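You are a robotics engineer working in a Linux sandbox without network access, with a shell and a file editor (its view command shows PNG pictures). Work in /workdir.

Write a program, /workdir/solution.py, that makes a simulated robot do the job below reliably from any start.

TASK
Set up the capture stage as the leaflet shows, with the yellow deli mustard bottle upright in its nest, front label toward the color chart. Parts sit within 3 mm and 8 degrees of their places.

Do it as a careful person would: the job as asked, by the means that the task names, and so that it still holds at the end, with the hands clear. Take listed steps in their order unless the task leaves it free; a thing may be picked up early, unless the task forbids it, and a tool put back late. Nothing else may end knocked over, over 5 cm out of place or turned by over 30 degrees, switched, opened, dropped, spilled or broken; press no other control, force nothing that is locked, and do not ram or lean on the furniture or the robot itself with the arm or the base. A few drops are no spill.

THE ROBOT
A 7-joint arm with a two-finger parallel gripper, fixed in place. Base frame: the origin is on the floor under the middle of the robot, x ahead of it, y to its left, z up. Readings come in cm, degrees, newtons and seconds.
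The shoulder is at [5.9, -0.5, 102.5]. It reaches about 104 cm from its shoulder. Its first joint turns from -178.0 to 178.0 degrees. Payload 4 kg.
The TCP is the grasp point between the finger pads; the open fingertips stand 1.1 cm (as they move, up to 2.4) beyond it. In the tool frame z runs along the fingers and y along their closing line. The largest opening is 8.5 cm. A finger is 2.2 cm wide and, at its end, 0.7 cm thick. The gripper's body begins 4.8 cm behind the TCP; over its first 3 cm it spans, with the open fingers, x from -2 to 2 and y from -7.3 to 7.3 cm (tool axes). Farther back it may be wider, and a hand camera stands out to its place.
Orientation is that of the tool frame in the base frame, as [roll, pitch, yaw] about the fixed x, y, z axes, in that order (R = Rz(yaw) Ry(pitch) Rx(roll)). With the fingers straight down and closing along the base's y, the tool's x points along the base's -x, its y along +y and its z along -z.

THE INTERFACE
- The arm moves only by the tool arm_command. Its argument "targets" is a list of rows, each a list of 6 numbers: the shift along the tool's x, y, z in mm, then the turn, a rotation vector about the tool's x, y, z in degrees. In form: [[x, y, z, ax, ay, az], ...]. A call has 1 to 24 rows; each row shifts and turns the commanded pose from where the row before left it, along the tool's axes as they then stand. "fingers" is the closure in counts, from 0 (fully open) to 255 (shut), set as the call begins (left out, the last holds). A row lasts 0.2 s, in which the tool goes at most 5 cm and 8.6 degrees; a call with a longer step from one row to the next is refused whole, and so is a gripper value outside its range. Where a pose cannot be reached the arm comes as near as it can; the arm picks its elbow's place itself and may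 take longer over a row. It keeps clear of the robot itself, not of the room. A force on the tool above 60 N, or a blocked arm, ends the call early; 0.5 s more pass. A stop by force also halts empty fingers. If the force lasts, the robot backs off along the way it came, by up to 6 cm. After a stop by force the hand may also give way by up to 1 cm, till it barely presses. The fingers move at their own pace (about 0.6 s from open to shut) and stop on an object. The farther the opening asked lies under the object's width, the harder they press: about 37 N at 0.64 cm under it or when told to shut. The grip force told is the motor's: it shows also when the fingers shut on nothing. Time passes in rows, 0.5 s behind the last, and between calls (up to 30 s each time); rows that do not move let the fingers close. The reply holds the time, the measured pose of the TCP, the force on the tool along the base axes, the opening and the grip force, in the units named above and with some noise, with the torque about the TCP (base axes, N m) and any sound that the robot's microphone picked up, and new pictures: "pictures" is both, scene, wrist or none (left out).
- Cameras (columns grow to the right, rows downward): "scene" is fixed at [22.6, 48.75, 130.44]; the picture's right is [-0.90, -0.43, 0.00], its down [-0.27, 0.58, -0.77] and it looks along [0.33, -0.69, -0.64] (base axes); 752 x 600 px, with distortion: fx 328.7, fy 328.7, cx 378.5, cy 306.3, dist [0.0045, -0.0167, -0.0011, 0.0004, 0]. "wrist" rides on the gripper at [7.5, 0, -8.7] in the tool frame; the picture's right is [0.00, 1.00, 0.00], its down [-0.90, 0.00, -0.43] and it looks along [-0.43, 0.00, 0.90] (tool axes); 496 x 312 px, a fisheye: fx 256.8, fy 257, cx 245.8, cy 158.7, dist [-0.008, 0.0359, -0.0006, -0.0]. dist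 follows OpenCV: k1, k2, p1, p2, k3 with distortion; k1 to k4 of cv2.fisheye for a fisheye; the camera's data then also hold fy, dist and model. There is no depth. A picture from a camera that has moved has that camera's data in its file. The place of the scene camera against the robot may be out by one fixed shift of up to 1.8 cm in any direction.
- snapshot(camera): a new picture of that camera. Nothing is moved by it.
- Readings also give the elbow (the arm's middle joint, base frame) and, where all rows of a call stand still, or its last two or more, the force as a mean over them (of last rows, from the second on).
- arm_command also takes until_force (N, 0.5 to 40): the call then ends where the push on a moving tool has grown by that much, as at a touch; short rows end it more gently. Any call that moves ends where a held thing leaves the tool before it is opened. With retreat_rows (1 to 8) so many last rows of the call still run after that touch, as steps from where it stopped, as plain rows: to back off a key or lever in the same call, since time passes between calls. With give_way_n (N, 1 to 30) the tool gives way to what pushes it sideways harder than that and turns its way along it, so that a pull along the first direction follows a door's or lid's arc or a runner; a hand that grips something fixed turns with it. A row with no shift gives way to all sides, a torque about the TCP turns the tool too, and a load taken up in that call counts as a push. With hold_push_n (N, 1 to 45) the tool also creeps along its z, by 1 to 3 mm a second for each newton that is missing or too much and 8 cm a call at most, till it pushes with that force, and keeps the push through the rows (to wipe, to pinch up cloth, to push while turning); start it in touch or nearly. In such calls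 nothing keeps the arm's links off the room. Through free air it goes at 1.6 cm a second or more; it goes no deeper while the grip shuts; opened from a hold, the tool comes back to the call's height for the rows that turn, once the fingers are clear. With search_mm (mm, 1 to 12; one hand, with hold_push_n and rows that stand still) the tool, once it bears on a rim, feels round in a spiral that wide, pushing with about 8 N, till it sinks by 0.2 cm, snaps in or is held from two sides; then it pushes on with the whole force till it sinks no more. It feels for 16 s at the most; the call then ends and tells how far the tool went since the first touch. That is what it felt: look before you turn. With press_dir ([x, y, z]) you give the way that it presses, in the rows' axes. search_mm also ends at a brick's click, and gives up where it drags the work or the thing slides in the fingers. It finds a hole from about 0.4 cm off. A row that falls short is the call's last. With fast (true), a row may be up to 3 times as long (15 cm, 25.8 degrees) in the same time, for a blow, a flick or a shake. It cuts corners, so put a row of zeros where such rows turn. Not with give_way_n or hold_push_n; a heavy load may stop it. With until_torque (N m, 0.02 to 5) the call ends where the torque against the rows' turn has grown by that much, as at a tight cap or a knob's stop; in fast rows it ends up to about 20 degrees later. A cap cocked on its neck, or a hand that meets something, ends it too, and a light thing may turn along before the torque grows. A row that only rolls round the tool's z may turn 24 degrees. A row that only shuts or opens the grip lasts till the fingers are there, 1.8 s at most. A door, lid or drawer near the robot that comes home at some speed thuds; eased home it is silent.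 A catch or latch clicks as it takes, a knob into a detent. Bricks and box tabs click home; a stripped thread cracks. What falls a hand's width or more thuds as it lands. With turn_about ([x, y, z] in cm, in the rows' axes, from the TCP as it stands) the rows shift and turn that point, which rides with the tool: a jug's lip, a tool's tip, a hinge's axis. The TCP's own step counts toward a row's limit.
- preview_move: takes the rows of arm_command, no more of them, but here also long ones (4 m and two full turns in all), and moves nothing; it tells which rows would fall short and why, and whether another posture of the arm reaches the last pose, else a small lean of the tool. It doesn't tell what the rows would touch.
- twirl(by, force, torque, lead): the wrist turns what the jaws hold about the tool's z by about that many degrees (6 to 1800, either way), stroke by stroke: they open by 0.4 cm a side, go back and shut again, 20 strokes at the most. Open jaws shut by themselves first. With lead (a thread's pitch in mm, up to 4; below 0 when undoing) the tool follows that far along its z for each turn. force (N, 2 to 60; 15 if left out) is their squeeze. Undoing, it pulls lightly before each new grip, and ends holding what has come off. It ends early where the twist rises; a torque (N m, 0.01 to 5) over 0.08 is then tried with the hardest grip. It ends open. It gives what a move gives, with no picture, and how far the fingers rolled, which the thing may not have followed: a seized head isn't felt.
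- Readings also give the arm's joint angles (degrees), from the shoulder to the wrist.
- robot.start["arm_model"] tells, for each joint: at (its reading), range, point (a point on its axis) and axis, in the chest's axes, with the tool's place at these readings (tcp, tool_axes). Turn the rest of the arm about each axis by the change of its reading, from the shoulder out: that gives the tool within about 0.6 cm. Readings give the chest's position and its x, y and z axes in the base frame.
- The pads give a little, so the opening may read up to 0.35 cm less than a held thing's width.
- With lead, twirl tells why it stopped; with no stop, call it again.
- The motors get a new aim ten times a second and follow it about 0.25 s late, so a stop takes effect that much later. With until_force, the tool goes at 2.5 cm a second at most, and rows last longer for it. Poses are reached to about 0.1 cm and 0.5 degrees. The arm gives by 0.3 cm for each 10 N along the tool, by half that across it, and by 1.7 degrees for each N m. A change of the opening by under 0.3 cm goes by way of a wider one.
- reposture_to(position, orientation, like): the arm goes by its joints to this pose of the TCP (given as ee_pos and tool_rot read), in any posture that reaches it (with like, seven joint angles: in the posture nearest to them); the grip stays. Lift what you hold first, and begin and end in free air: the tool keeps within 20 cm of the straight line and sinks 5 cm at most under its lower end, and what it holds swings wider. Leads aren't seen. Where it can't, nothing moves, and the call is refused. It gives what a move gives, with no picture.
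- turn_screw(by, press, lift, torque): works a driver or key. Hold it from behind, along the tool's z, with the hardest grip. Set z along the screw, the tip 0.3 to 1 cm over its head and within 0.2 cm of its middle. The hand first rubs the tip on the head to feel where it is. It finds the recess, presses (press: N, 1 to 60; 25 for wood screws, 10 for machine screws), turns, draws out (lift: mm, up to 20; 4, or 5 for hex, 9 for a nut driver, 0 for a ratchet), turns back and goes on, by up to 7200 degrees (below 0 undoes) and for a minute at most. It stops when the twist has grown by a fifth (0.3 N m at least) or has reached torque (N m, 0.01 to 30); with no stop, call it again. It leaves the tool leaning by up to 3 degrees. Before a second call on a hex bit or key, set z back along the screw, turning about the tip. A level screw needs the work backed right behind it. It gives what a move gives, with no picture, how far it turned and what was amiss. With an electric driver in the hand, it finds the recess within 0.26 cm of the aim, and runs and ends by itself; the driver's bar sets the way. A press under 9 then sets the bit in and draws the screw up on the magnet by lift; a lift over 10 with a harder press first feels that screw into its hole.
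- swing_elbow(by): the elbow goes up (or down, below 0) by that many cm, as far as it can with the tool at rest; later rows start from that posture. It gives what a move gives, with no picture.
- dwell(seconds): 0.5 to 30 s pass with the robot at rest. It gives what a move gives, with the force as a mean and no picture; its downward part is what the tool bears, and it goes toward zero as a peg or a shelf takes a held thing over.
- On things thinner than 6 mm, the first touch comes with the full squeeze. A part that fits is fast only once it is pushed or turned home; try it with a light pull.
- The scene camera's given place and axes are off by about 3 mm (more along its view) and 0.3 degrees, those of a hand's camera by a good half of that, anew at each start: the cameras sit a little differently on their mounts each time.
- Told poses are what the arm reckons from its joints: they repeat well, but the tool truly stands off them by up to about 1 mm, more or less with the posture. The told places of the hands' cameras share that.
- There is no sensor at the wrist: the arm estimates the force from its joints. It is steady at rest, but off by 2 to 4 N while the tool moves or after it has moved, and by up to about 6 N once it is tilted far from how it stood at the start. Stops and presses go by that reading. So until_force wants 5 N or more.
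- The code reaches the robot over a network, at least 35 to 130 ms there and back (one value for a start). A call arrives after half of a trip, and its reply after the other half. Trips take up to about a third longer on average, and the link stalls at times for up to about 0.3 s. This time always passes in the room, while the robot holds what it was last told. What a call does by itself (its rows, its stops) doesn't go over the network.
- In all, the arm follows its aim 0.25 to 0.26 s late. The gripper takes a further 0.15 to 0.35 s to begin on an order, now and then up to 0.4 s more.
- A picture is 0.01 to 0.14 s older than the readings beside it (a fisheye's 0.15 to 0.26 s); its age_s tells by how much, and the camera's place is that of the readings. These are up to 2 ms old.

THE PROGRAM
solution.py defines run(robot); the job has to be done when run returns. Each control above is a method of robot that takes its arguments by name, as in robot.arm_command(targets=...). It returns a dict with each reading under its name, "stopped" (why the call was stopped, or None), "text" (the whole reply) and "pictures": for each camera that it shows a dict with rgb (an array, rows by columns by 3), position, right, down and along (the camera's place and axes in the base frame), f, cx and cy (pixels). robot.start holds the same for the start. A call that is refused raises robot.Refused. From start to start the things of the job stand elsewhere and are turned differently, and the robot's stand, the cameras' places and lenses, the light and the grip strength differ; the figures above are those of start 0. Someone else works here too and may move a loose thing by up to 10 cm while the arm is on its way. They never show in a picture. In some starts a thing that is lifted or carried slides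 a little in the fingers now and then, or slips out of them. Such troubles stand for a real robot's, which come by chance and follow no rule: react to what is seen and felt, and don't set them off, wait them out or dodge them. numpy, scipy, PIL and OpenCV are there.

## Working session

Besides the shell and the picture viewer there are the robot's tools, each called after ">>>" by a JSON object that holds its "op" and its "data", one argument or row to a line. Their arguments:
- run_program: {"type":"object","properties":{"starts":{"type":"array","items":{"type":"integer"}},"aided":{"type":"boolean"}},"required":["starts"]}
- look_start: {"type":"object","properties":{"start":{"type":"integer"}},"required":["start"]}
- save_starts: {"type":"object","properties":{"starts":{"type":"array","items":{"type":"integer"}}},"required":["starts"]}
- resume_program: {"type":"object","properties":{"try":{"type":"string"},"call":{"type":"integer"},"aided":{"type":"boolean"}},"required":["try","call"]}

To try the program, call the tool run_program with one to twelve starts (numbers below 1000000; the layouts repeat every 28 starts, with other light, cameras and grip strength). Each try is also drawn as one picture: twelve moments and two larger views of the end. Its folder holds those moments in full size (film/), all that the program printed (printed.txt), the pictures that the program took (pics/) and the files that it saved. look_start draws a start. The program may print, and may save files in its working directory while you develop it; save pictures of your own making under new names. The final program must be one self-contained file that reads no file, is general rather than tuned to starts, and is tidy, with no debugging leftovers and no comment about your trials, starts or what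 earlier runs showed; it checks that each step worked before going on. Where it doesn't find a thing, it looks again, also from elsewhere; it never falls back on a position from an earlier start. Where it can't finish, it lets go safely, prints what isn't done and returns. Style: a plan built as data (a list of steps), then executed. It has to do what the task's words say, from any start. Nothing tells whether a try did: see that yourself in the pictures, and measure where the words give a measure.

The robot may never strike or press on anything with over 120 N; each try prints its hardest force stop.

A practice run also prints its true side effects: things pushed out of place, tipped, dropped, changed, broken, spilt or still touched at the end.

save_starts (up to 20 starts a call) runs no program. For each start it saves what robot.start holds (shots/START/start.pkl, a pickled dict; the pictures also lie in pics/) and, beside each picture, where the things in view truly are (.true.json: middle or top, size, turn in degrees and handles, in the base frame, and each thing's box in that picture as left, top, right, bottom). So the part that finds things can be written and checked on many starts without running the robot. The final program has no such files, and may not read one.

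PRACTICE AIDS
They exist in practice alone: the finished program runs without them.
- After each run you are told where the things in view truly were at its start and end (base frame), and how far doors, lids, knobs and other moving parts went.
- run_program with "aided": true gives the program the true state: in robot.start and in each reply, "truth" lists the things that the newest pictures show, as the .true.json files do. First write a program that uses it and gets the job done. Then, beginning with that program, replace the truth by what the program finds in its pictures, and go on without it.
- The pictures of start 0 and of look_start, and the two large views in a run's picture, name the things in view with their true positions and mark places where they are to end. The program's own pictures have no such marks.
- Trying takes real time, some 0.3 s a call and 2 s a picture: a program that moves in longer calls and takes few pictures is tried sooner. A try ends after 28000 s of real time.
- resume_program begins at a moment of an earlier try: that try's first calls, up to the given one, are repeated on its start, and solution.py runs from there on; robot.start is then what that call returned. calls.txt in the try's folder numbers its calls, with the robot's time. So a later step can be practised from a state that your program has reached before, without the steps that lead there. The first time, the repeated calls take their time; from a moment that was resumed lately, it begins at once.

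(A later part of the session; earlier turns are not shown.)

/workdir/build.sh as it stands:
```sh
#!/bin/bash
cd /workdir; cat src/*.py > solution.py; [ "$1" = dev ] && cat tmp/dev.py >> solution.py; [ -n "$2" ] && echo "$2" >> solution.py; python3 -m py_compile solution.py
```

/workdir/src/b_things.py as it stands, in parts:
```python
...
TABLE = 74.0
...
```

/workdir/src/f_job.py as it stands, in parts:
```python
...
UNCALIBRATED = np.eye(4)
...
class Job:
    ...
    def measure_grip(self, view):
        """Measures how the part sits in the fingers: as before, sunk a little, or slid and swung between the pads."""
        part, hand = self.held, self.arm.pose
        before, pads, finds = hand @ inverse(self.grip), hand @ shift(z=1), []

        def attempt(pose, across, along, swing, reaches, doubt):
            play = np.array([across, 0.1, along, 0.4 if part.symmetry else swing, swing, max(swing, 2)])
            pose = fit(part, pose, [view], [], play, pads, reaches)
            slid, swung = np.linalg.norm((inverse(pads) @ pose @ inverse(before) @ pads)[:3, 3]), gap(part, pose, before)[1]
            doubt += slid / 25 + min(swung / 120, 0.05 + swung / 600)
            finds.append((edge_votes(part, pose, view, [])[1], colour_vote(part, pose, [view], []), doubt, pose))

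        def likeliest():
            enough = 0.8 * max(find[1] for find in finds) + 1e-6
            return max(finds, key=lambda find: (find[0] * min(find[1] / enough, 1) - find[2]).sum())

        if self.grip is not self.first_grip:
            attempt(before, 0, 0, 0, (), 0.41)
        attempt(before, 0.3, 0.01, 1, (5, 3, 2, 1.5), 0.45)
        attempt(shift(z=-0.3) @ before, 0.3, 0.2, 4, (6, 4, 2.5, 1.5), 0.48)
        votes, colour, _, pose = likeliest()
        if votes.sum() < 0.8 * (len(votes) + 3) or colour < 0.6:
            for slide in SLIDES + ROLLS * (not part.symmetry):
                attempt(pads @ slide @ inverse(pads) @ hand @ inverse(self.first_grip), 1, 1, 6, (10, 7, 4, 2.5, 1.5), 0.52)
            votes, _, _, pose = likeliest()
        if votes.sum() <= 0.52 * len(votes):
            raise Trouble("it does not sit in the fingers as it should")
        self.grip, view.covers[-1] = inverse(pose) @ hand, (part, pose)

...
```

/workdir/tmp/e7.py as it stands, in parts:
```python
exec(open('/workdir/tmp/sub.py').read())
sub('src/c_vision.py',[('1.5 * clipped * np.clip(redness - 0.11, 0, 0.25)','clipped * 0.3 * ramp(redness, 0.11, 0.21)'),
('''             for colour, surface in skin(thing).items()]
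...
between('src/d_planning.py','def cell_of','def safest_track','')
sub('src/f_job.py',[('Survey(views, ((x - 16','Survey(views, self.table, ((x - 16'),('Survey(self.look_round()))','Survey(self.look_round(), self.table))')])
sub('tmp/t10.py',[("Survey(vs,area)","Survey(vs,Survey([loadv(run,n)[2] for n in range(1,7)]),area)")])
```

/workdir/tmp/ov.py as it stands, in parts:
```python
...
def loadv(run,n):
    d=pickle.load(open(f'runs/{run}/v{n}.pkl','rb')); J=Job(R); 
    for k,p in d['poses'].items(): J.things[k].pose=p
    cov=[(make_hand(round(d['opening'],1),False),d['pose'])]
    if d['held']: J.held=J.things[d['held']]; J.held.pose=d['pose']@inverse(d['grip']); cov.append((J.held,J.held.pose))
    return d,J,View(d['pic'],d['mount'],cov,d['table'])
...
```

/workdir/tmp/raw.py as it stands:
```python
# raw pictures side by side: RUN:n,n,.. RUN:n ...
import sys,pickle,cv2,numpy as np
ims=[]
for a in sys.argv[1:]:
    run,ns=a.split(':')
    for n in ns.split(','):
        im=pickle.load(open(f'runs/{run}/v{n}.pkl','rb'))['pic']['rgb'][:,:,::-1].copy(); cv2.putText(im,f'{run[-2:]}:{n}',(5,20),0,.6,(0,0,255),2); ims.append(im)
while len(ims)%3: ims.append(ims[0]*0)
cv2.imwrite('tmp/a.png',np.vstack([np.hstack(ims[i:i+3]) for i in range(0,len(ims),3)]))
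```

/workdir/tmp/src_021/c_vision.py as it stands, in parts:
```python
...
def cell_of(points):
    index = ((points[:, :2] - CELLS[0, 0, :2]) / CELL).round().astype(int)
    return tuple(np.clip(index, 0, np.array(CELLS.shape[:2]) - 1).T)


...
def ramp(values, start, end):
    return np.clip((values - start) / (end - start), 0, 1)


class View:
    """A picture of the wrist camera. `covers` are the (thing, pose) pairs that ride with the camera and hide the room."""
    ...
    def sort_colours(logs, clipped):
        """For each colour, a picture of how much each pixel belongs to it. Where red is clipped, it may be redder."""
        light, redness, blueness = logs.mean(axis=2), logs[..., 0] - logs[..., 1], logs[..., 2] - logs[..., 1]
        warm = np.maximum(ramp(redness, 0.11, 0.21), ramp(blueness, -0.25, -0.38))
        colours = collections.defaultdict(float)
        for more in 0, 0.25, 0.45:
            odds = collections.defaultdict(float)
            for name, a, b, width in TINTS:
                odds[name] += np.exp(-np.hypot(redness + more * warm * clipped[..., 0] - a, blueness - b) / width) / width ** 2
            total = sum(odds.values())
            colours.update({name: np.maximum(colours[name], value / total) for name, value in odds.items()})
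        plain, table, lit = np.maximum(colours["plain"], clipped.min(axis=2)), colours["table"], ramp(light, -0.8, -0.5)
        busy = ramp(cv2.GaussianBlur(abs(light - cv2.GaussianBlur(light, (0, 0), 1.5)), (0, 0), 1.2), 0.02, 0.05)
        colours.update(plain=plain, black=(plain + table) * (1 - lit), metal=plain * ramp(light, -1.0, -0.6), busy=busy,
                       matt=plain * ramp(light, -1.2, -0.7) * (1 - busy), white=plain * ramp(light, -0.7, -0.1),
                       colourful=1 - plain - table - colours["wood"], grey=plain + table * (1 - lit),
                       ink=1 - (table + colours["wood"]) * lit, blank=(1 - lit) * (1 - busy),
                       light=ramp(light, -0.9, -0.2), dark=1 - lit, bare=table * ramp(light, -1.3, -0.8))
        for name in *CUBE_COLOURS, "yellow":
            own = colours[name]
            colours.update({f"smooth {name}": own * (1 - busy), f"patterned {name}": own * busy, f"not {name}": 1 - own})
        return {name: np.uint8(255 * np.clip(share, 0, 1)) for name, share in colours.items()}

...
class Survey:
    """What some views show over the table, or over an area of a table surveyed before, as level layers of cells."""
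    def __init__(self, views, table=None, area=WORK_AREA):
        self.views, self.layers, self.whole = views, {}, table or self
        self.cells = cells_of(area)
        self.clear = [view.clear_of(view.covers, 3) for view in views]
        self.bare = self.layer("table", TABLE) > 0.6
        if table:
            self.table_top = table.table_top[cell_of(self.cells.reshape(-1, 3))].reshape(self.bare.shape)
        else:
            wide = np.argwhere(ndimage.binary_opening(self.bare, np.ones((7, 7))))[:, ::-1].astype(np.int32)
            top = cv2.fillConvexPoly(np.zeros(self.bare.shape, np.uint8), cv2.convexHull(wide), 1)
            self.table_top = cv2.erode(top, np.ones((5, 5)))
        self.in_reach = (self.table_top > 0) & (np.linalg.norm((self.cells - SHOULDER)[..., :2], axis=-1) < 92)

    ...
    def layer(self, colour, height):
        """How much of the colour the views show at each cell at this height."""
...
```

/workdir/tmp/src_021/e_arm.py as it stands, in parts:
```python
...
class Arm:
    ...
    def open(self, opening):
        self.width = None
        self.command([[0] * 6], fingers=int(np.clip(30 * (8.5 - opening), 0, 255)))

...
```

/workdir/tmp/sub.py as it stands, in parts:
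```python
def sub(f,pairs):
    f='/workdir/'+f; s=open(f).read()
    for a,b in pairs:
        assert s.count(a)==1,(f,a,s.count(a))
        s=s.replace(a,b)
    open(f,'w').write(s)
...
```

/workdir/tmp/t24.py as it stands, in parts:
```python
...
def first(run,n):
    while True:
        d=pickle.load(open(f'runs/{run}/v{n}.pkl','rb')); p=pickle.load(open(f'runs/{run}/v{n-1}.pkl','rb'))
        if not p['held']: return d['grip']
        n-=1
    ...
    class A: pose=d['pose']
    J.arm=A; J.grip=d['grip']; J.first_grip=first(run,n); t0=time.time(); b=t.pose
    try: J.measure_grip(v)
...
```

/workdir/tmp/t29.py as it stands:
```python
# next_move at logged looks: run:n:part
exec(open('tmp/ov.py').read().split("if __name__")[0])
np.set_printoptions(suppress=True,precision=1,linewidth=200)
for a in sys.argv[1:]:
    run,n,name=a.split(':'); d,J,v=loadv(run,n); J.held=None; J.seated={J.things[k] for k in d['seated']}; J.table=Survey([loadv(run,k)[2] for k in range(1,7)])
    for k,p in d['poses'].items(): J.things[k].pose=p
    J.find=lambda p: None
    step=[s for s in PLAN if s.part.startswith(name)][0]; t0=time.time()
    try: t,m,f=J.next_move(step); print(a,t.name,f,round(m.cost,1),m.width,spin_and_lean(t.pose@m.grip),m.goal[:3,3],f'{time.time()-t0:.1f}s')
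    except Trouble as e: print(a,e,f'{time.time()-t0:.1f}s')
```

```bash
cd /workdir && python3 tmp/t29.py 021_start13:34:orange 021_start13:43:orange $(for r in 37 32; do n=$(grep -B3 "MOVE \(orange\|bottle False\)" runs/021_start$r/log.txt | grep " look " | head -1 | awk '{print $5}'); echo 021_start$r:$n:orange; done); python3 - <<'E'
s=open('/workdir/tmp/t24.py').read()
s=s.replace("J.first_grip=first(run,n);","J.first_grip=first(run,n); J.first_grip=J.grip if np.allclose(J.grip,J.first_grip) else J.first_grip;")
open('/workdir/tmp/t24.py','w').write(s)
E
timeout 500 python3 tmp/t24.py ' ' 021
```

```text
021_start13:34:orange bottle False 0.8 3.66 (np.float64(-110.95203830898251), array([  0., -18.])) [46. 46. 74.] 5.1s
021_start13:43:orange bottle False 0.8 3.66 (np.float64(-110.95203830898251), array([  0., -18.])) [46. 46. 74.] 7.5s
021_start37:28:orange orange cube True 9.4 4.2 (np.float64(113.99492574953277), array([-0., -0.])) [55.8 29.4 75.4] 1.7s
021_start32:28:orange bottle False 0.8 3.66 (np.float64(-111.51471953386672), array([  0., -18.])) [ 48. -38.  74.] 5.8s
021_start29 40 blue cube [-0.14  0.06 -0.05] tilt 1.6/0 moved [0.11 9.16] 0.7s
021_start29 41 blue cube [-0.18  0.07 -0.07] tilt 9.2/8 moved [0.51 9.35] 0.6s
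021_start32 26 mirror ball [ 0.28 -0.17 -0.51] tilt 0.1/2 moved [0.2 0.1] 2.0s
021_start32 27 mirror ball [ 0.24 -0.19 -0.44] tilt 0.1/2 moved [0. 0.] 2.0s
021_start32 37 orange cube [-0.03  0.02 -0.04] tilt 5.2/6 moved [0.47 5.26] 0.0s
021_start36 21 matt ball [-0.17  0.15 -0.  ] tilt 2.3/0 moved [0.38 2.49] 1.9s
021_start36 23 matt ball TROUBLE 2 [-0.12  0.2   0.04]
021_start36 28 matt ball [-0.17  0.19  0.01] tilt 2.1/0 moved [0.47 2.12] 1.9s
021_start36 37 mirror ball [-0.05 -0.27 -0.4 ] tilt 81.3/77 moved [0.43 2.31] 2.0s
021_start36 38 mirror ball [-0.09 -0.24 -0.28] tilt 83.0/79 moved [0.05 0.34] 1.9s
021_start37 25 mirror ball [ 0.04 -0.1  -0.27] tilt 0.7/1 moved [0.26 0.71] 0.0s
021_start37 26 mirror ball [ 0.12 -0.17 -0.19] tilt 1.1/0 moved [0.05 0.66] 0.0s
021_start37 27 mirror ball [ 0.1  -0.14 -0.24] tilt 0.2/1 moved [0. 0.] 1.9s
173 [0.12 0.39 0.03] [0.21 1.06 1.88] 0.43144820329081807
```

```bash
cd /workdir && python3 - <<'E'
exec(open('tmp/sub.py').read())
sub('src/f_job.py',[('''        votes, colour, _, pose = likeliest()
        if votes.sum() < 0.8''','''        votes, colour, doubt, pose = likeliest()
        if votes.sum() < 0.8'''),
('''            votes, _, _, pose = likeliest()
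        if votes.sum() <= 0.52 * len(votes):''','''            votes, _, doubt, pose = likeliest()
        if votes.sum() <= min(doubt, 0.52) * len(votes):''')])
E
./build.sh dev && rm -rf tmp/src_022 && cp -r src tmp/src_022
```

```text
(no output)
```

>>> {"op": "run_program", "data": {
  "starts": [40,42,43,44,45,46,47,53],
  "aided": true
}}

```text
start 40: the program ran to its end; ended at 674 s after 363 calls; force stops 0; side effects: none; picture: runs/022_start40/film.png
truly, at the start (base frame, cm): capture stage middle [51.7, 23.1, 75.6], turned -86.0 degrees; riser block middle [73.1, -6.3, 76.0], turned 17.0 degrees; bottle nest middle [47.4, 1.8, 75.5], turned -62.0 degrees; deli mustard bottle middle [55.1, 39.4, 83.7], turned -167.0 degrees; red marker cube middle [43.9, 56.1, 75.5], turned -12.0 degrees; green marker cube middle [44.3, 43.7, 75.5], turned 96.0 degrees; blue marker cube middle [46.4, 63.3, 75.5], turned 42.0 degrees; orange marker cube middle [42.2, 49.9, 75.5], turned 81.0 degrees; matt reference ball middle [57.1, -3.3, 79.8], turned 59.0 degrees; mirror reference ball middle [41.1, -13.3, 78.9], turned 23.0 degrees; color chart middle [59.2, 4.2, 77.4], turned -91.0 degrees; small marker board middle [57.0, 47.9, 74.2], turned -93.0 degrees
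truly, at the end (base frame, cm): capture stage middle [51.7, 23.1, 75.6], turned -86.0 degrees; riser block middle [51.1, 23.1, 77.4], turned 94.0 degrees; bottle nest middle [51.2, 23.1, 79.9], turned -87.0 degrees; deli mustard bottle middle [51.2, 23.0, 89.3], turned -86.0 degrees; red marker cube middle [43.3, 30.4, 76.9], turned -86.0 degrees; green marker cube middle [44.5, 14.8, 76.9], turned 95.0 degrees; blue marker cube middle [54.3, 15.6, 76.9], turned 94.0 degrees; orange marker cube middle [53.1, 31.0, 76.9], turned 4.0 degrees; matt reference ball middle [59.1, 31.5, 80.3], turned 94.0 degrees; mirror reference ball middle [60.2, 16.0, 80.3], turned 57.0 degrees; color chart middle [43.9, 22.5, 77.9], turned -85.0 degrees; plywood parts rest middle [59.1, -1.8, 75.0], turned -90.0 degrees; capture stage leaflet middle [86.0, 26.6, 87.3], turned -92.0 degrees
nest: it slipped out of the grip
red cube: it slipped out of the grip
bottle: it slipped out of the grip
The stage is set up.

start 42: the program ran to its end; ended at 529 s after 316 calls; force stops 0; side effects: none; picture: runs/022_start42/film.png
truly, at the start (base frame, cm): capture stage middle [61.9, 18.2, 75.6], turned 92.0 degrees; riser block middle [80.9, 9.3, 76.0], turned 13.0 degrees; bottle nest middle [53.8, -1.6, 75.5], turned 101.0 degrees; deli mustard bottle middle [72.6, 38.8, 83.7], turned -176.0 degrees; red marker cube middle [58.6, 51.4, 75.5], turned -148.0 degrees; green marker cube middle [49.1, 51.9, 75.5], turned 13.0 degrees; blue marker cube middle [58.1, 43.7, 75.5], turned -163.0 degrees; orange marker cube middle [51.0, 39.1, 75.5], turned 134.0 degrees; matt reference ball middle [60.9, -12.8, 78.9], turned 44.0 degrees; mirror reference ball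 middle [53.5, -13.4, 78.9], turned 175.0 degrees; color chart middle [70.7, -2.2, 77.4], turned -75.0 degrees; plywood parts rest middle [72.2, -8.0, 75.0], turned -75.0 degrees
truly, at the end (base frame, cm): capture stage middle [61.9, 18.2, 75.6], turned 92.0 degrees; riser block middle [62.4, 18.3, 77.4], turned 2.0 degrees; bottle nest middle [62.4, 18.3, 79.9], turned 91.0 degrees; deli mustard bottle middle [62.4, 18.2, 89.3], turned 92.0 degrees; red marker cube middle [70.0, 10.8, 76.9], turned -177.0 degrees; green marker cube middle [69.4, 26.4, 76.9], turned 3.0 degrees; blue marker cube middle [59.5, 25.9, 76.9], turned -178.0 degrees; orange marker cube middle [60.2, 10.3, 76.9], turned 93.0 degrees; matt reference ball middle [54.2, 10.0, 80.3], turned 77.0 degrees; mirror reference ball middle [53.6, 25.7, 80.3], turned -137.0 degrees; color chart middle [69.6, 18.5, 77.9], turned 93.0 degrees; small marker board middle [73.2, 42.8, 74.2], turned -99.0 degrees; capture stage leaflet middle [99.1, 24.6, 87.3], turned -98.0 degrees
chart: it sits in the fingers so that it cannot be put there
The stage is set up.

start 43: the program ran to its end; ended at 641 s after 358 calls; force stops 0; side effects: none; picture: runs/022_start43/film.png
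truly, at the start (base frame, cm): capture stage middle [60.1, 27.3, 75.6], turned -93.0 degrees; riser block middle [44.5, 21.9, 76.0], turned 105.0 degrees; bottle nest middle [49.6, 2.8, 75.5], turned 34.0 degrees; deli mustard bottle middle [64.5, 46.7, 83.7], turned 127.0 degrees; red marker cube middle [45.0, 54.8, 75.5], turned -116.0 degrees; green marker cube middle [46.6, 66.3, 75.5], turned 109.0 degrees; blue marker cube middle [46.1, 40.4, 75.5], turned 20.0 degrees; orange marker cube middle [51.1, 48.9, 75.5], turned 98.0 degrees; matt reference ball middle [66.4, -16.6, 78.9], turned 31.0 degrees; mirror reference ball middle [75.6, 18.5, 78.9], turned 54.0 degrees; color chart middle [63.0, 9.0, 77.4], turned -90.0 degrees; plywood parts rest middle [63.0, 3.0, 75.0], turned -90.0 degrees
truly, at the end (base frame, cm): capture stage middle [60.1, 27.3, 75.6], turned -93.0 degrees; riser block middle [59.6, 27.3, 77.4], turned 86.0 degrees; bottle nest middle [59.6, 27.4, 79.9], turned 86.0 degrees; deli mustard bottle middle [59.8, 27.4, 89.3], turned -93.0 degrees; red marker cube middle [52.7, 35.5, 76.9], turned 176.0 degrees; green marker cube middle [51.9, 19.9, 76.9], turned 87.0 degrees; blue marker cube middle [61.7, 19.4, 76.9], turned -3.0 degrees; orange marker cube middle [62.4, 35.0, 76.9], turned 87.0 degrees; matt reference ball middle [68.5, 34.7, 80.3], turned 73.0 degrees; mirror reference ball middle [67.6, 19.1, 80.3], turned 52.0 degrees; color chart middle [52.3, 27.7, 77.9], turned -93.0 degrees; plywood parts rest middle [63.0, 3.0, 75.0], turned -90.0 degrees; capture stage leaflet middle [91.1, 25.6, 87.3], turned -92.0 degrees
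nest: it slipped out of the grip
The stage is set up.

start 44: the program ran to its end; ended at 544 s after 313 calls; force stops 0; side effects: none; picture: runs/022_start44/film.png
truly, at the start (base frame, cm): capture stage middle [57.1, 17.9, 75.6], turned -92.0 degrees; riser block middle [65.7, 3.4, 76.0], turned 89.0 degrees; bottle nest middle [43.4, -1.9, 75.5], turned -53.0 degrees; deli mustard bottle middle [58.9, 37.2, 83.7], turned 77.0 degrees; red marker cube middle [45.0, 36.4, 75.5], turned -164.0 degrees; green marker cube middle [43.3, 42.9, 75.5], turned -52.0 degrees; blue marker cube middle [40.5, 9.9, 75.5], turned 44.0 degrees; orange marker cube middle [46.0, 65.6, 75.5], turned -66.0 degrees; matt reference ball middle [56.8, -23.3, 78.9], turned 41.0 degrees; mirror reference ball middle [46.0, -16.1, 78.9], turned -128.0 degrees; color chart middle [58.0, -1.0, 77.4], turned -90.0 degrees; plywood parts rest middle [58.0, -7.0, 75.0], turned -90.0 degrees
truly, at the end (base frame, cm): capture stage middle [57.1, 17.9, 75.6], turned -92.0 degrees; riser block middle [56.6, 17.9, 77.4], turned 88.0 degrees; bottle nest middle [56.6, 17.9, 79.9], turned -92.0 degrees; deli mustard bottle middle [56.6, 17.9, 89.3], turned -92.0 degrees; red marker cube middle [49.6, 26.0, 76.9], turned 178.0 degrees; green marker cube middle [49.1, 10.4, 76.9], turned -92.0 degrees; blue marker cube middle [58.9, 10.0, 76.9], turned 89.0 degrees; orange marker cube middle [59.3, 25.6, 76.9], turned 178.0 degrees; matt reference ball middle [65.3, 25.4, 80.3], turned 84.0 degrees; mirror reference ball middle [64.8, 9.9, 80.3], turned -100.0 degrees; color chart middle [49.3, 18.1, 77.9], turned -92.0 degrees; plywood parts rest middle [58.0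, -7.0, 75.0], turned -90.0 degrees; capture stage leaflet middle [86.9, 16.7, 87.3], turned -74.0 degrees
The stage is set up.

start 45: the program ran to its end; ended at 508 s after 288 calls; force stops 0; side effects: none; picture: runs/022_start45/film.png
truly, at the start (base frame, cm): capture stage middle [69.0, 13.0, 75.6], turned -90.0 degrees; riser block middle [52.8, 7.4, 76.0], turned 133.0 degrees; bottle nest middle [59.1, -7.4, 75.5], turned 6.0 degrees; deli mustard bottle middle [74.4, 29.8, 83.7], turned 131.0 degrees; red marker cube middle [62.7, 44.1, 75.5], turned -140.0 degrees; green marker cube middle [67.5, 57.4, 75.5], turned 72.0 degrees; blue marker cube middle [62.8, 31.9, 75.5], turned 136.0 degrees; orange marker cube middle [55.2, 24.8, 75.5], turned -63.0 degrees; matt reference ball middle [63.8, -15.6, 78.9], turned -38.0 degrees; mirror reference ball middle [86.7, -11.9, 78.9], turned 177.0 degrees; color chart middle [73.1, -9.1, 77.4], turned -90.0 degrees
truly, at the end (base frame, cm): capture stage middle [69.0, 13.0, 75.6], turned -90.0 degrees; riser block middle [68.5, 13.0, 77.4], turned -180.0 degrees; bottle nest middle [68.5, 13.1, 79.9], turned 91.0 degrees; deli mustard bottle middle [68.5, 13.0, 89.3], turned -87.0 degrees; red marker cube middle [61.2, 20.8, 76.9], turned 89.0 degrees; green marker cube middle [61.2, 5.2, 76.9], turned 90.0 degrees; blue marker cube middle [71.0, 5.2, 76.9], turned 90.0 degrees; matt reference ball middle [77.0, 20.8, 80.3], turned -8.0 degrees; mirror reference ball middle [77.0, 5.2, 80.3], turned -162.0 degrees; color chart middle [61.2, 12.9, 77.9], turned -90.0 degrees; plywood parts rest middle [73.1, -15.1, 75.0], turned -90.0 degrees
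The stage is set up.

start 46: the program ran to its end; ended at 505 s after 296 calls; force stops 0; side effects: none; picture: runs/022_start46/film.png
truly, at the start (base frame, cm): capture stage middle [54.0, 13.0, 75.6], turned -90.0 degrees; riser block middle [41.9, -21.0, 76.0], turned -155.0 degrees; bottle nest middle [46.7, -10.0, 75.5], turned -100.0 degrees; deli mustard bottle middle [55.9, 35.4, 83.7], turned -24.0 degrees; red marker cube middle [40.5, 3.9, 75.5], turned -3.0 degrees; green marker cube middle [48.8, 56.7, 75.5], turned -144.0 degrees; blue marker cube middle [39.7, 46.8, 75.5], turned -106.0 degrees; orange marker cube middle [68.9, 23.1, 75.5], turned 39.0 degrees; matt reference ball middle [38.5, -10.3, 78.9], turned -148.0 degrees; mirror reference ball middle [68.7, -15.1, 78.9], turned -98.0 degrees; color chart middle [57.8, -6.1, 77.4], turned -91.0 degrees; small marker board middle [54.6, 38.3, 74.2], turned -78.0 degrees
truly, at the end (base frame, cm): capture stage middle [54.0, 13.0, 75.6], turned -90.0 degrees; riser block middle [53.5, 13.0, 77.4], turned -90.0 degrees; bottle nest middle [53.5, 13.1, 79.9], turned -90.0 degrees; deli mustard bottle middle [53.5, 13.0, 89.3], turned -90.0 degrees; red marker cube middle [46.2, 20.8, 76.9], turned 90.0 degrees; green marker cube middle [46.2, 5.2, 76.9], turned 180.0 degrees; blue marker cube middle [56.0, 5.2, 76.9], turned -180.0 degrees; orange marker cube middle [56.0, 20.8, 76.9], turned -90.0 degrees; matt reference ball middle [62.0, 20.8, 80.3], turned -119.0 degrees; mirror reference ball middle [62.0, 5.2, 80.3], turned -83.0 degrees; color chart middle [46.2, 13.0, 77.9], turned -90.0 degrees; plywood parts rest middle [57.7, -12.1, 75.0], turned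 -91.0 degrees; capture stage leaflet middle [84.2, 12.0, 87.3], turned -86.0 degrees
The stage is set up.

start 47: the program ran to its end; ended at 1291 s after 690 calls; force stops 0; side effects: none; picture: runs/022_start47/film.png
truly, at the start (base frame, cm): capture stage middle [55.9, 12.8, 75.6], turned -92.0 degrees; riser block middle [72.6, -10.1, 76.0], turned 122.0 degrees; bottle nest middle [47.5, -7.7, 75.5], turned 151.0 degrees; deli mustard bottle middle [60.0, 34.3, 83.7], turned 177.0 degrees; red marker cube middle [44.6, 35.0, 75.5], turned 113.0 degrees; green marker cube middle [64.7, 56.9, 75.5], turned -40.0 degrees; blue marker cube middle [44.0, 47.0, 75.5], turned -146.0 degrees; orange marker cube middle [42.8, 29.2, 75.5], turned 29.0 degrees; matt reference ball middle [49.6, -25.0, 78.9], turned 74.0 degrees; mirror reference ball middle [64.3, -16.4, 79.8], turned 54.0 degrees; color chart middle [61.7, -5.0, 77.4], turned -88.0 degrees; plywood parts rest middle [61.9, -11.0, 75.0], turned -88.0 degrees; capture stage leaflet middle [87.7, 11.6, 87.3], turned -90.0 degrees
truly, at the end (base frame, cm): capture stage middle [55.9, 12.8, 75.6], turned -92.0 degrees; riser block middle [55.4, 12.9, 77.4], turned 178.0 degrees; bottle nest middle [55.4, 12.8, 79.9], turned -92.0 degrees; deli mustard bottle middle [60.0, 34.3, 83.7], turned 177.0 degrees; red marker cube middle [44.6, 35.0, 75.5], turned 113.0 degrees; green marker cube middle [64.7, 56.9, 75.5], turned -40.0 degrees; blue marker cube middle [44.0, 47.0, 75.5], turned -146.0 degrees; orange marker cube middle [58.2, 20.6, 76.9], turned -1.0 degrees; matt reference ball middle [64.1, 20.3, 80.3], turned 98.0 degrees; mirror reference ball middle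 [63.6, 4.8, 80.3], turned 68.0 degrees; color chart middle [61.7, -5.0, 77.4], turned -88.0 degrees
matt ball: it slipped out of the grip
blue cube: it is not to be seen
blue cube: it is not to be seen
blue cube: it is not to be seen
blue cube: it is not to be seen
blue cube: it is not to be seen
blue cube: it is not to be seen
blue cube: it is not to be seen
blue cube: it is not to be seen
blue cube: it is not to be seen
blue cube: it is not to be seen
blue cube: it is not to be seen
blue cube: it is not to be seen
blue cube: giving up
Not done: blue cube, green cube, red cube, bottle, chart.

start 53: the program ran to its end; ended at 646 s after 357 calls; force stops 0; side effects: none; picture: runs/022_start53/film.png
truly, at the start (base frame, cm): capture stage middle [61.9, 7.9, 75.6], turned -95.0 degrees; riser block middle [45.6, -29.8, 76.0], turned 121.0 degrees; bottle nest middle [45.2, -11.7, 75.5], turned -90.0 degrees; deli mustard bottle middle [58.1, 33.7, 83.7], turned -78.0 degrees; red marker cube middle [47.0, 1.8, 75.5], turned 50.0 degrees; green marker cube middle [72.8, 25.0, 75.5], turned 69.0 degrees; blue marker cube middle [49.4, 41.2, 75.5], turned 131.0 degrees; orange marker cube middle [56.1, 53.0, 75.5], turned 155.0 degrees; matt reference ball middle [81.7, -21.2, 78.9], turned -49.0 degrees; mirror reference ball middle [54.7, -9.1, 75.5], turned 87.0 degrees; color chart middle [63.0, -11.0, 77.4], turned -90.0 degrees; small marker board middle [58.1, 33.7, 74.2], turned -103.0 degrees; plywood parts rest middle [63.0, -17.0, 75.0], turned -90.0 degrees
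truly, at the end (base frame, cm): capture stage middle [61.9, 7.9, 75.6], turned -95.0 degrees; riser block middle [61.3, 7.9, 77.4], turned 175.0 degrees; bottle nest middle [61.4, 7.9, 79.9], turned -96.0 degrees; deli mustard bottle middle [61.4, 8.0, 89.3], turned -96.0 degrees; red marker cube middle [54.8, 16.5, 76.9], turned -5.0 degrees; green marker cube middle [53.4, 0.9, 76.9], turned 85.0 degrees; blue marker cube middle [63.1, 0.0, 76.9], turned 85.0 degrees; orange marker cube middle [64.6, 15.6, 76.9], turned 85.0 degrees; matt reference ball middle [70.6, 14.9, 80.3], turned -10.0 degrees; mirror reference ball middle [69.1, -0.5, 80.3], turned 151.0 degrees; color chart middle [54.1, 8.7, 77.9], turned -96.0 degrees; plywood parts rest middle [63.0, -17.0, 75.0], turned -90.0 degrees; capture stage leaflet middle [91.5, 7.1, 87.3], turned -90.0 degrees
The stage is set up.
```

```bash
cd /workdir; sed -i 's/\[:200\]/[:600]/' tmp/sum.py; python3 tmp/sum.py 022 | cut -c1-700; grep -E "search" runs/022_start47/log.txt | cut -c1-150 | head -24; python3 tmp/raw.py 022_start47:1,2,3,4,5,6
```

```text
022_start40 [363 674s c98] END | 22:straighten; 58:nest Trouble('it slipped out of the grip'); 171:cost blue cube 13.5; 291:blocked bottle 16.88
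022_start42 [316 529s c49] END | 37:blocked riser 1.22; 267:chart Trouble('it sits in the fingers so that it cannot be put the; 311:NOSIT chart
022_start43 [358 640s c68] END | 4:straighten; 58:nest Trouble('it slipped out of the grip'); 217:blocked green cube 1.24; 241:slid red cube [ 0.  -0.   0.3]; 268:slid bottle [-1.   0.1  0.4]; 273:blocked bottle 0.72; 278:blocked bottle 0.73; 283:blocked bottle 0.73; 288:blocked bottle 0.75; 293:blocked bottle 0.73; 298:blocked bottle 0.73; 303:blocked bottle 0.74; 308:blocked bottle 1.01; 310:slid bottle [0.  0.2 0.6]; 348:straighten
022_start44 [313 544s c51] END | 4:straighten; 121:aside bottle
022_start45 [288 508s c46] END | 240:slid bottle [-2.  -0.   1.6]; 278:straighten
022_start46 [296 505s c55] END | 23:straighten; 115:slid mirror ball [-0.1 -0.   0.2]; 154:moved blue cube 8; 286:straighten
022_start47 [690 1291s c181] END | 15:NOTFOUND red cube; 15:NOTFOUND green cube; 15:NOTFOUND blue cube; 28:NOTFOUND blue cube; 98:matt ball Trouble('it slipped out of the grip'); 201:NOTFOUND blue cube; 214:NOTFOUND blue cube; 225:NOTFOUND blue cube; 225:orange cube Trouble('it is not to be seen'); 227:straighten; 239:NOTFOUND blue cube; 250:NOTFOUND blue cube; 263:NOTFOUND blue cube; 274:NOTFOUND blue cube; 287:NOTFOUND blue cube; 298:NOTFOUND blue cube; 300:straighten; 312:NOTFOUND blue cube; 323:NOTFOUND blue cube; 336:NOTFOUND blue cube; 347:NOTFOUND blue cube; 349:straighten; 361:NOTFOUND blue cube; 372:NOTFOUND blue cube; 385:NOTFOUND blue cube; 396:NOTFOUND blue cube; 398:straighten; 
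022_start53 [357 646s c74] END | 4:straighten; 95:aside mirror ball; 118:aside mirror ball; 219:lost green cube; 230:moved green cube 6; 284:straighten; 316:lost chart
[4 11s c0] search stage True [56.04 13.02 74.  ] like 0.86 lead 0.47 err [ 0.14  0.22 -0.05] yaw 0.2 tilt 0.0/0
[15 30s c2] search stage True [56.06 13.04 74.  ] like 0.74 lead 0.57 err [ 0.16  0.24 -0.05] yaw 0.2 tilt 0.0/0
[15 30s c3] search leaflet True [78.61 11.77 74.  ] like 0.76 lead 0.00 
[15 30s c3] search marker board True [60.96 38.33 74.  ] like 0.61 lead 0.00 
[15 30s c3] search parts rest True [ 62.07 -10.82  74.  ] like 0.75 lead 0.00 
[15 30s c4] search bottle True [60.2  34.59 74.4 ] like 0.75 lead 0.45 err [0.2  0.29 0.  ] yaw 1.5 tilt 0.0/0
[15 30s c4] search chart True [61.78 -4.89 74.9 ] like 0.54 lead 0.43 err [ 0.08  0.11 -0.  ] yaw -1.2 tilt 0.0/0
[15 30s c8] search red cube False False
[15 30s c9] search green cube False False
[15 30s c10] search blue cube False False
[15 30s c14] search orange cube True [42.94 29.53 73.98] like 0.62 lead 0.36 err [ 0.14  0.33 -0.02] yaw -4.5 tilt 0.0/0
[15 30s c14] search nest True [47.63 -7.51 74.  ] like 0.76 lead 0.00 err [0.13 0.19 0.05] yaw 0.8 tilt 0.0/0
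[15 30s c15] search riser True [72.83 -9.91 74.  ] like 0.74 lead 0.00 err [0.23 0.19 0.1 ] yaw -0.1 tilt 0.0/0
[15 30s c15] search matt ball True [ 49.8  -25.01  74.  ] like 0.81 lead 0.00 err [ 0.2  -0.01  0.02] yaw 0.0 tilt 0.0/0
[15 30s c20] search mirror ball True [ 64.48 -16.3   74.9 ] like 0.56 lead 0.00 err [0.18 0.1  0.02] yaw 0.0 tilt 0.0/0
[28 71s c22] search stage True [56.06 13.03 74.  ] like 0.73 lead 0.56 err [ 0.16  0.23 -0.05] yaw 0.2 tilt 0.0/0
[28 71s c28] search red cube True [44.71 35.3  73.98] like 0.76 lead 0.43 err [ 0.11  0.3  -0.02] yaw -0.2 tilt 0.0/0
[28 71s c32] search green cube True [64.84 57.33 73.98] like 0.82 lead 0.29 err [ 0.14  0.43 -0.02] yaw -0.3 tilt 0.0/0
[28 71s c33] search blue cube False False
[201 380s c64] search blue cube False False
[214 402s c66] search blue cube False False
[225 420s c67] search blue cube False False
[239 446s c68] search blue cube False False
[250 464s c69] search blue cube False False
```

View /workdir/tmp/a.png

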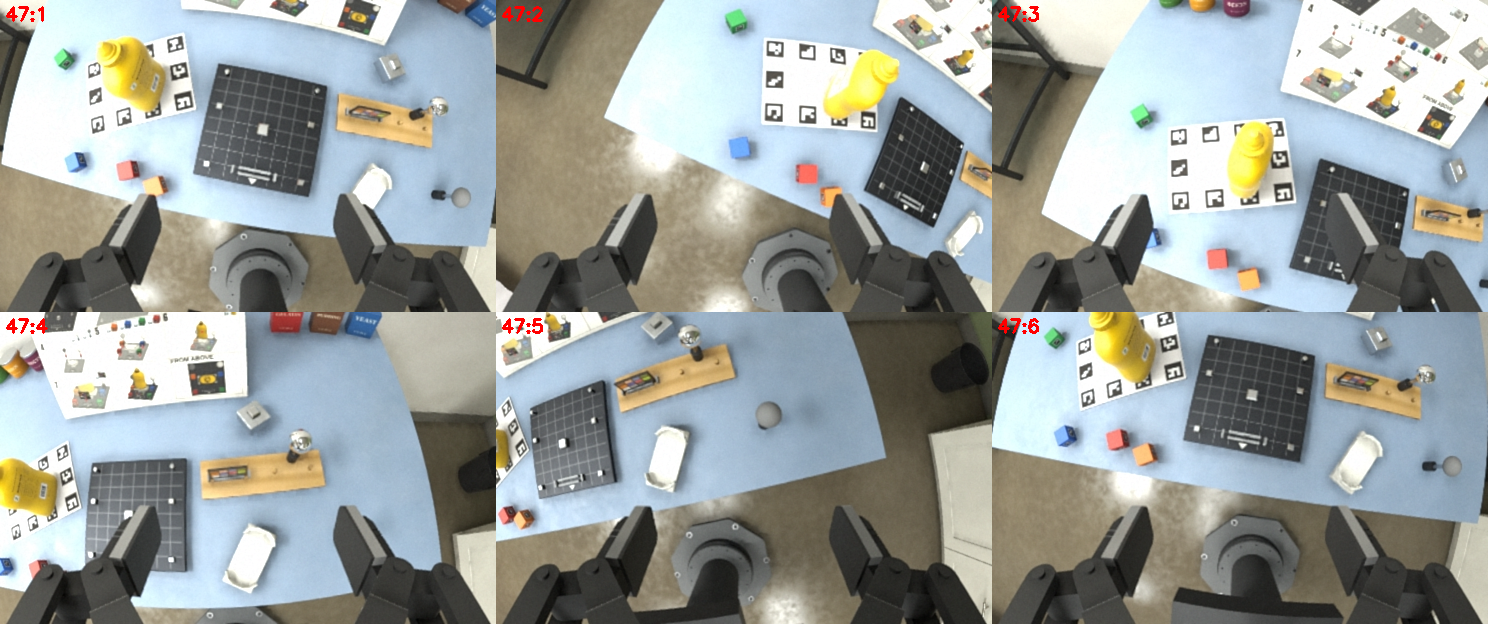

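```bash
cd /workdir && cat > tmp/t30.py <<'E'
exec(open('tmp/ov.py').read().split("if __name__")[0])
ims=[]
for run in sys.argv[1:]:
    L=[loadv(run,n) for n in range(1,7)]; vs=[View(l[0]['pic'],UNCALIBRATED,l[2].covers) for l in L]; S=Survey(vs); T={}
    for l in L: T.update(l[0]['truth'])
    im=np.dstack([S.bare*200,S.table_top*110,S.in_reach*70]).astype(np.uint8)
    for k,t in T.items():
        i,j=cell_of(np.array([t['centre']])); cv2.circle(im,(int(j[0]),int(i[0])),2,(0,0,255),-1)
    ims.append(cv2.resize(im[::-1,::-1],None,fx=1.8,fy=1.8,interpolation=0))
while len(ims)%3: ims.append(ims[0]*0)
cv2.imwrite('tmp/a.png',np.vstack([np.hstack(ims[i:i+3]) for i in range(0,len(ims),3)]))
E
python3 tmp/t30.py 022_start47 021_start32 021_start24; cp tmp/a.png tmp/b.png
python3 - <<'E'
exec(open('tmp/sub.py').read())
sub('src/c_vision.py',[('''        busy = ramp(cv2''','''        untinted = ramp(np.ptp(logs + clipped * (logs.max(axis=2, keepdims=True) - logs), axis=2), 0.14, 0.07)
        busy = ramp(cv2'''),
('bare=table * ramp(light, -1.3, -0.8))','bare=table * ramp(light, -1.3, -0.8),\n                       top=np.maximum(table, untinted))'),
('''wide = np.argwhere(ndimage.binary_opening(self.bare, np.ones((7, 7))))[:, ::-1].astype(np.int32)
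            top = cv2.fillConvexPoly(np.zeros(self.bare.shape, np.uint8), cv2.convexHull(wide), 1)''',
'''wide = np.argwhere(ndimage.binary_opening(self.layer("top", TABLE) > 0.6, np.ones((7, 7))))
            top = cv2.fillConvexPoly(np.zeros(self.bare.shape, np.uint8), cv2.convexHull(wide[:, ::-1].astype(np.int32)), 1)''')])
E
python3 tmp/t30.py 022_start47 021_start32 021_start24 020_start27 017_start7 022_start40; python3 -c "
import cv2,numpy as np
cv2.imwrite('tmp/a.png',np.vstack([cv2.imread('tmp/b.png'),cv2.imread('tmp/a.png')]))"; python3 tmp/t26.py 0 1 022_start47
```

```text
022_start47 ['chart 0.54 e0.1 y1 lead 0.43'] 14s 316 MB
```

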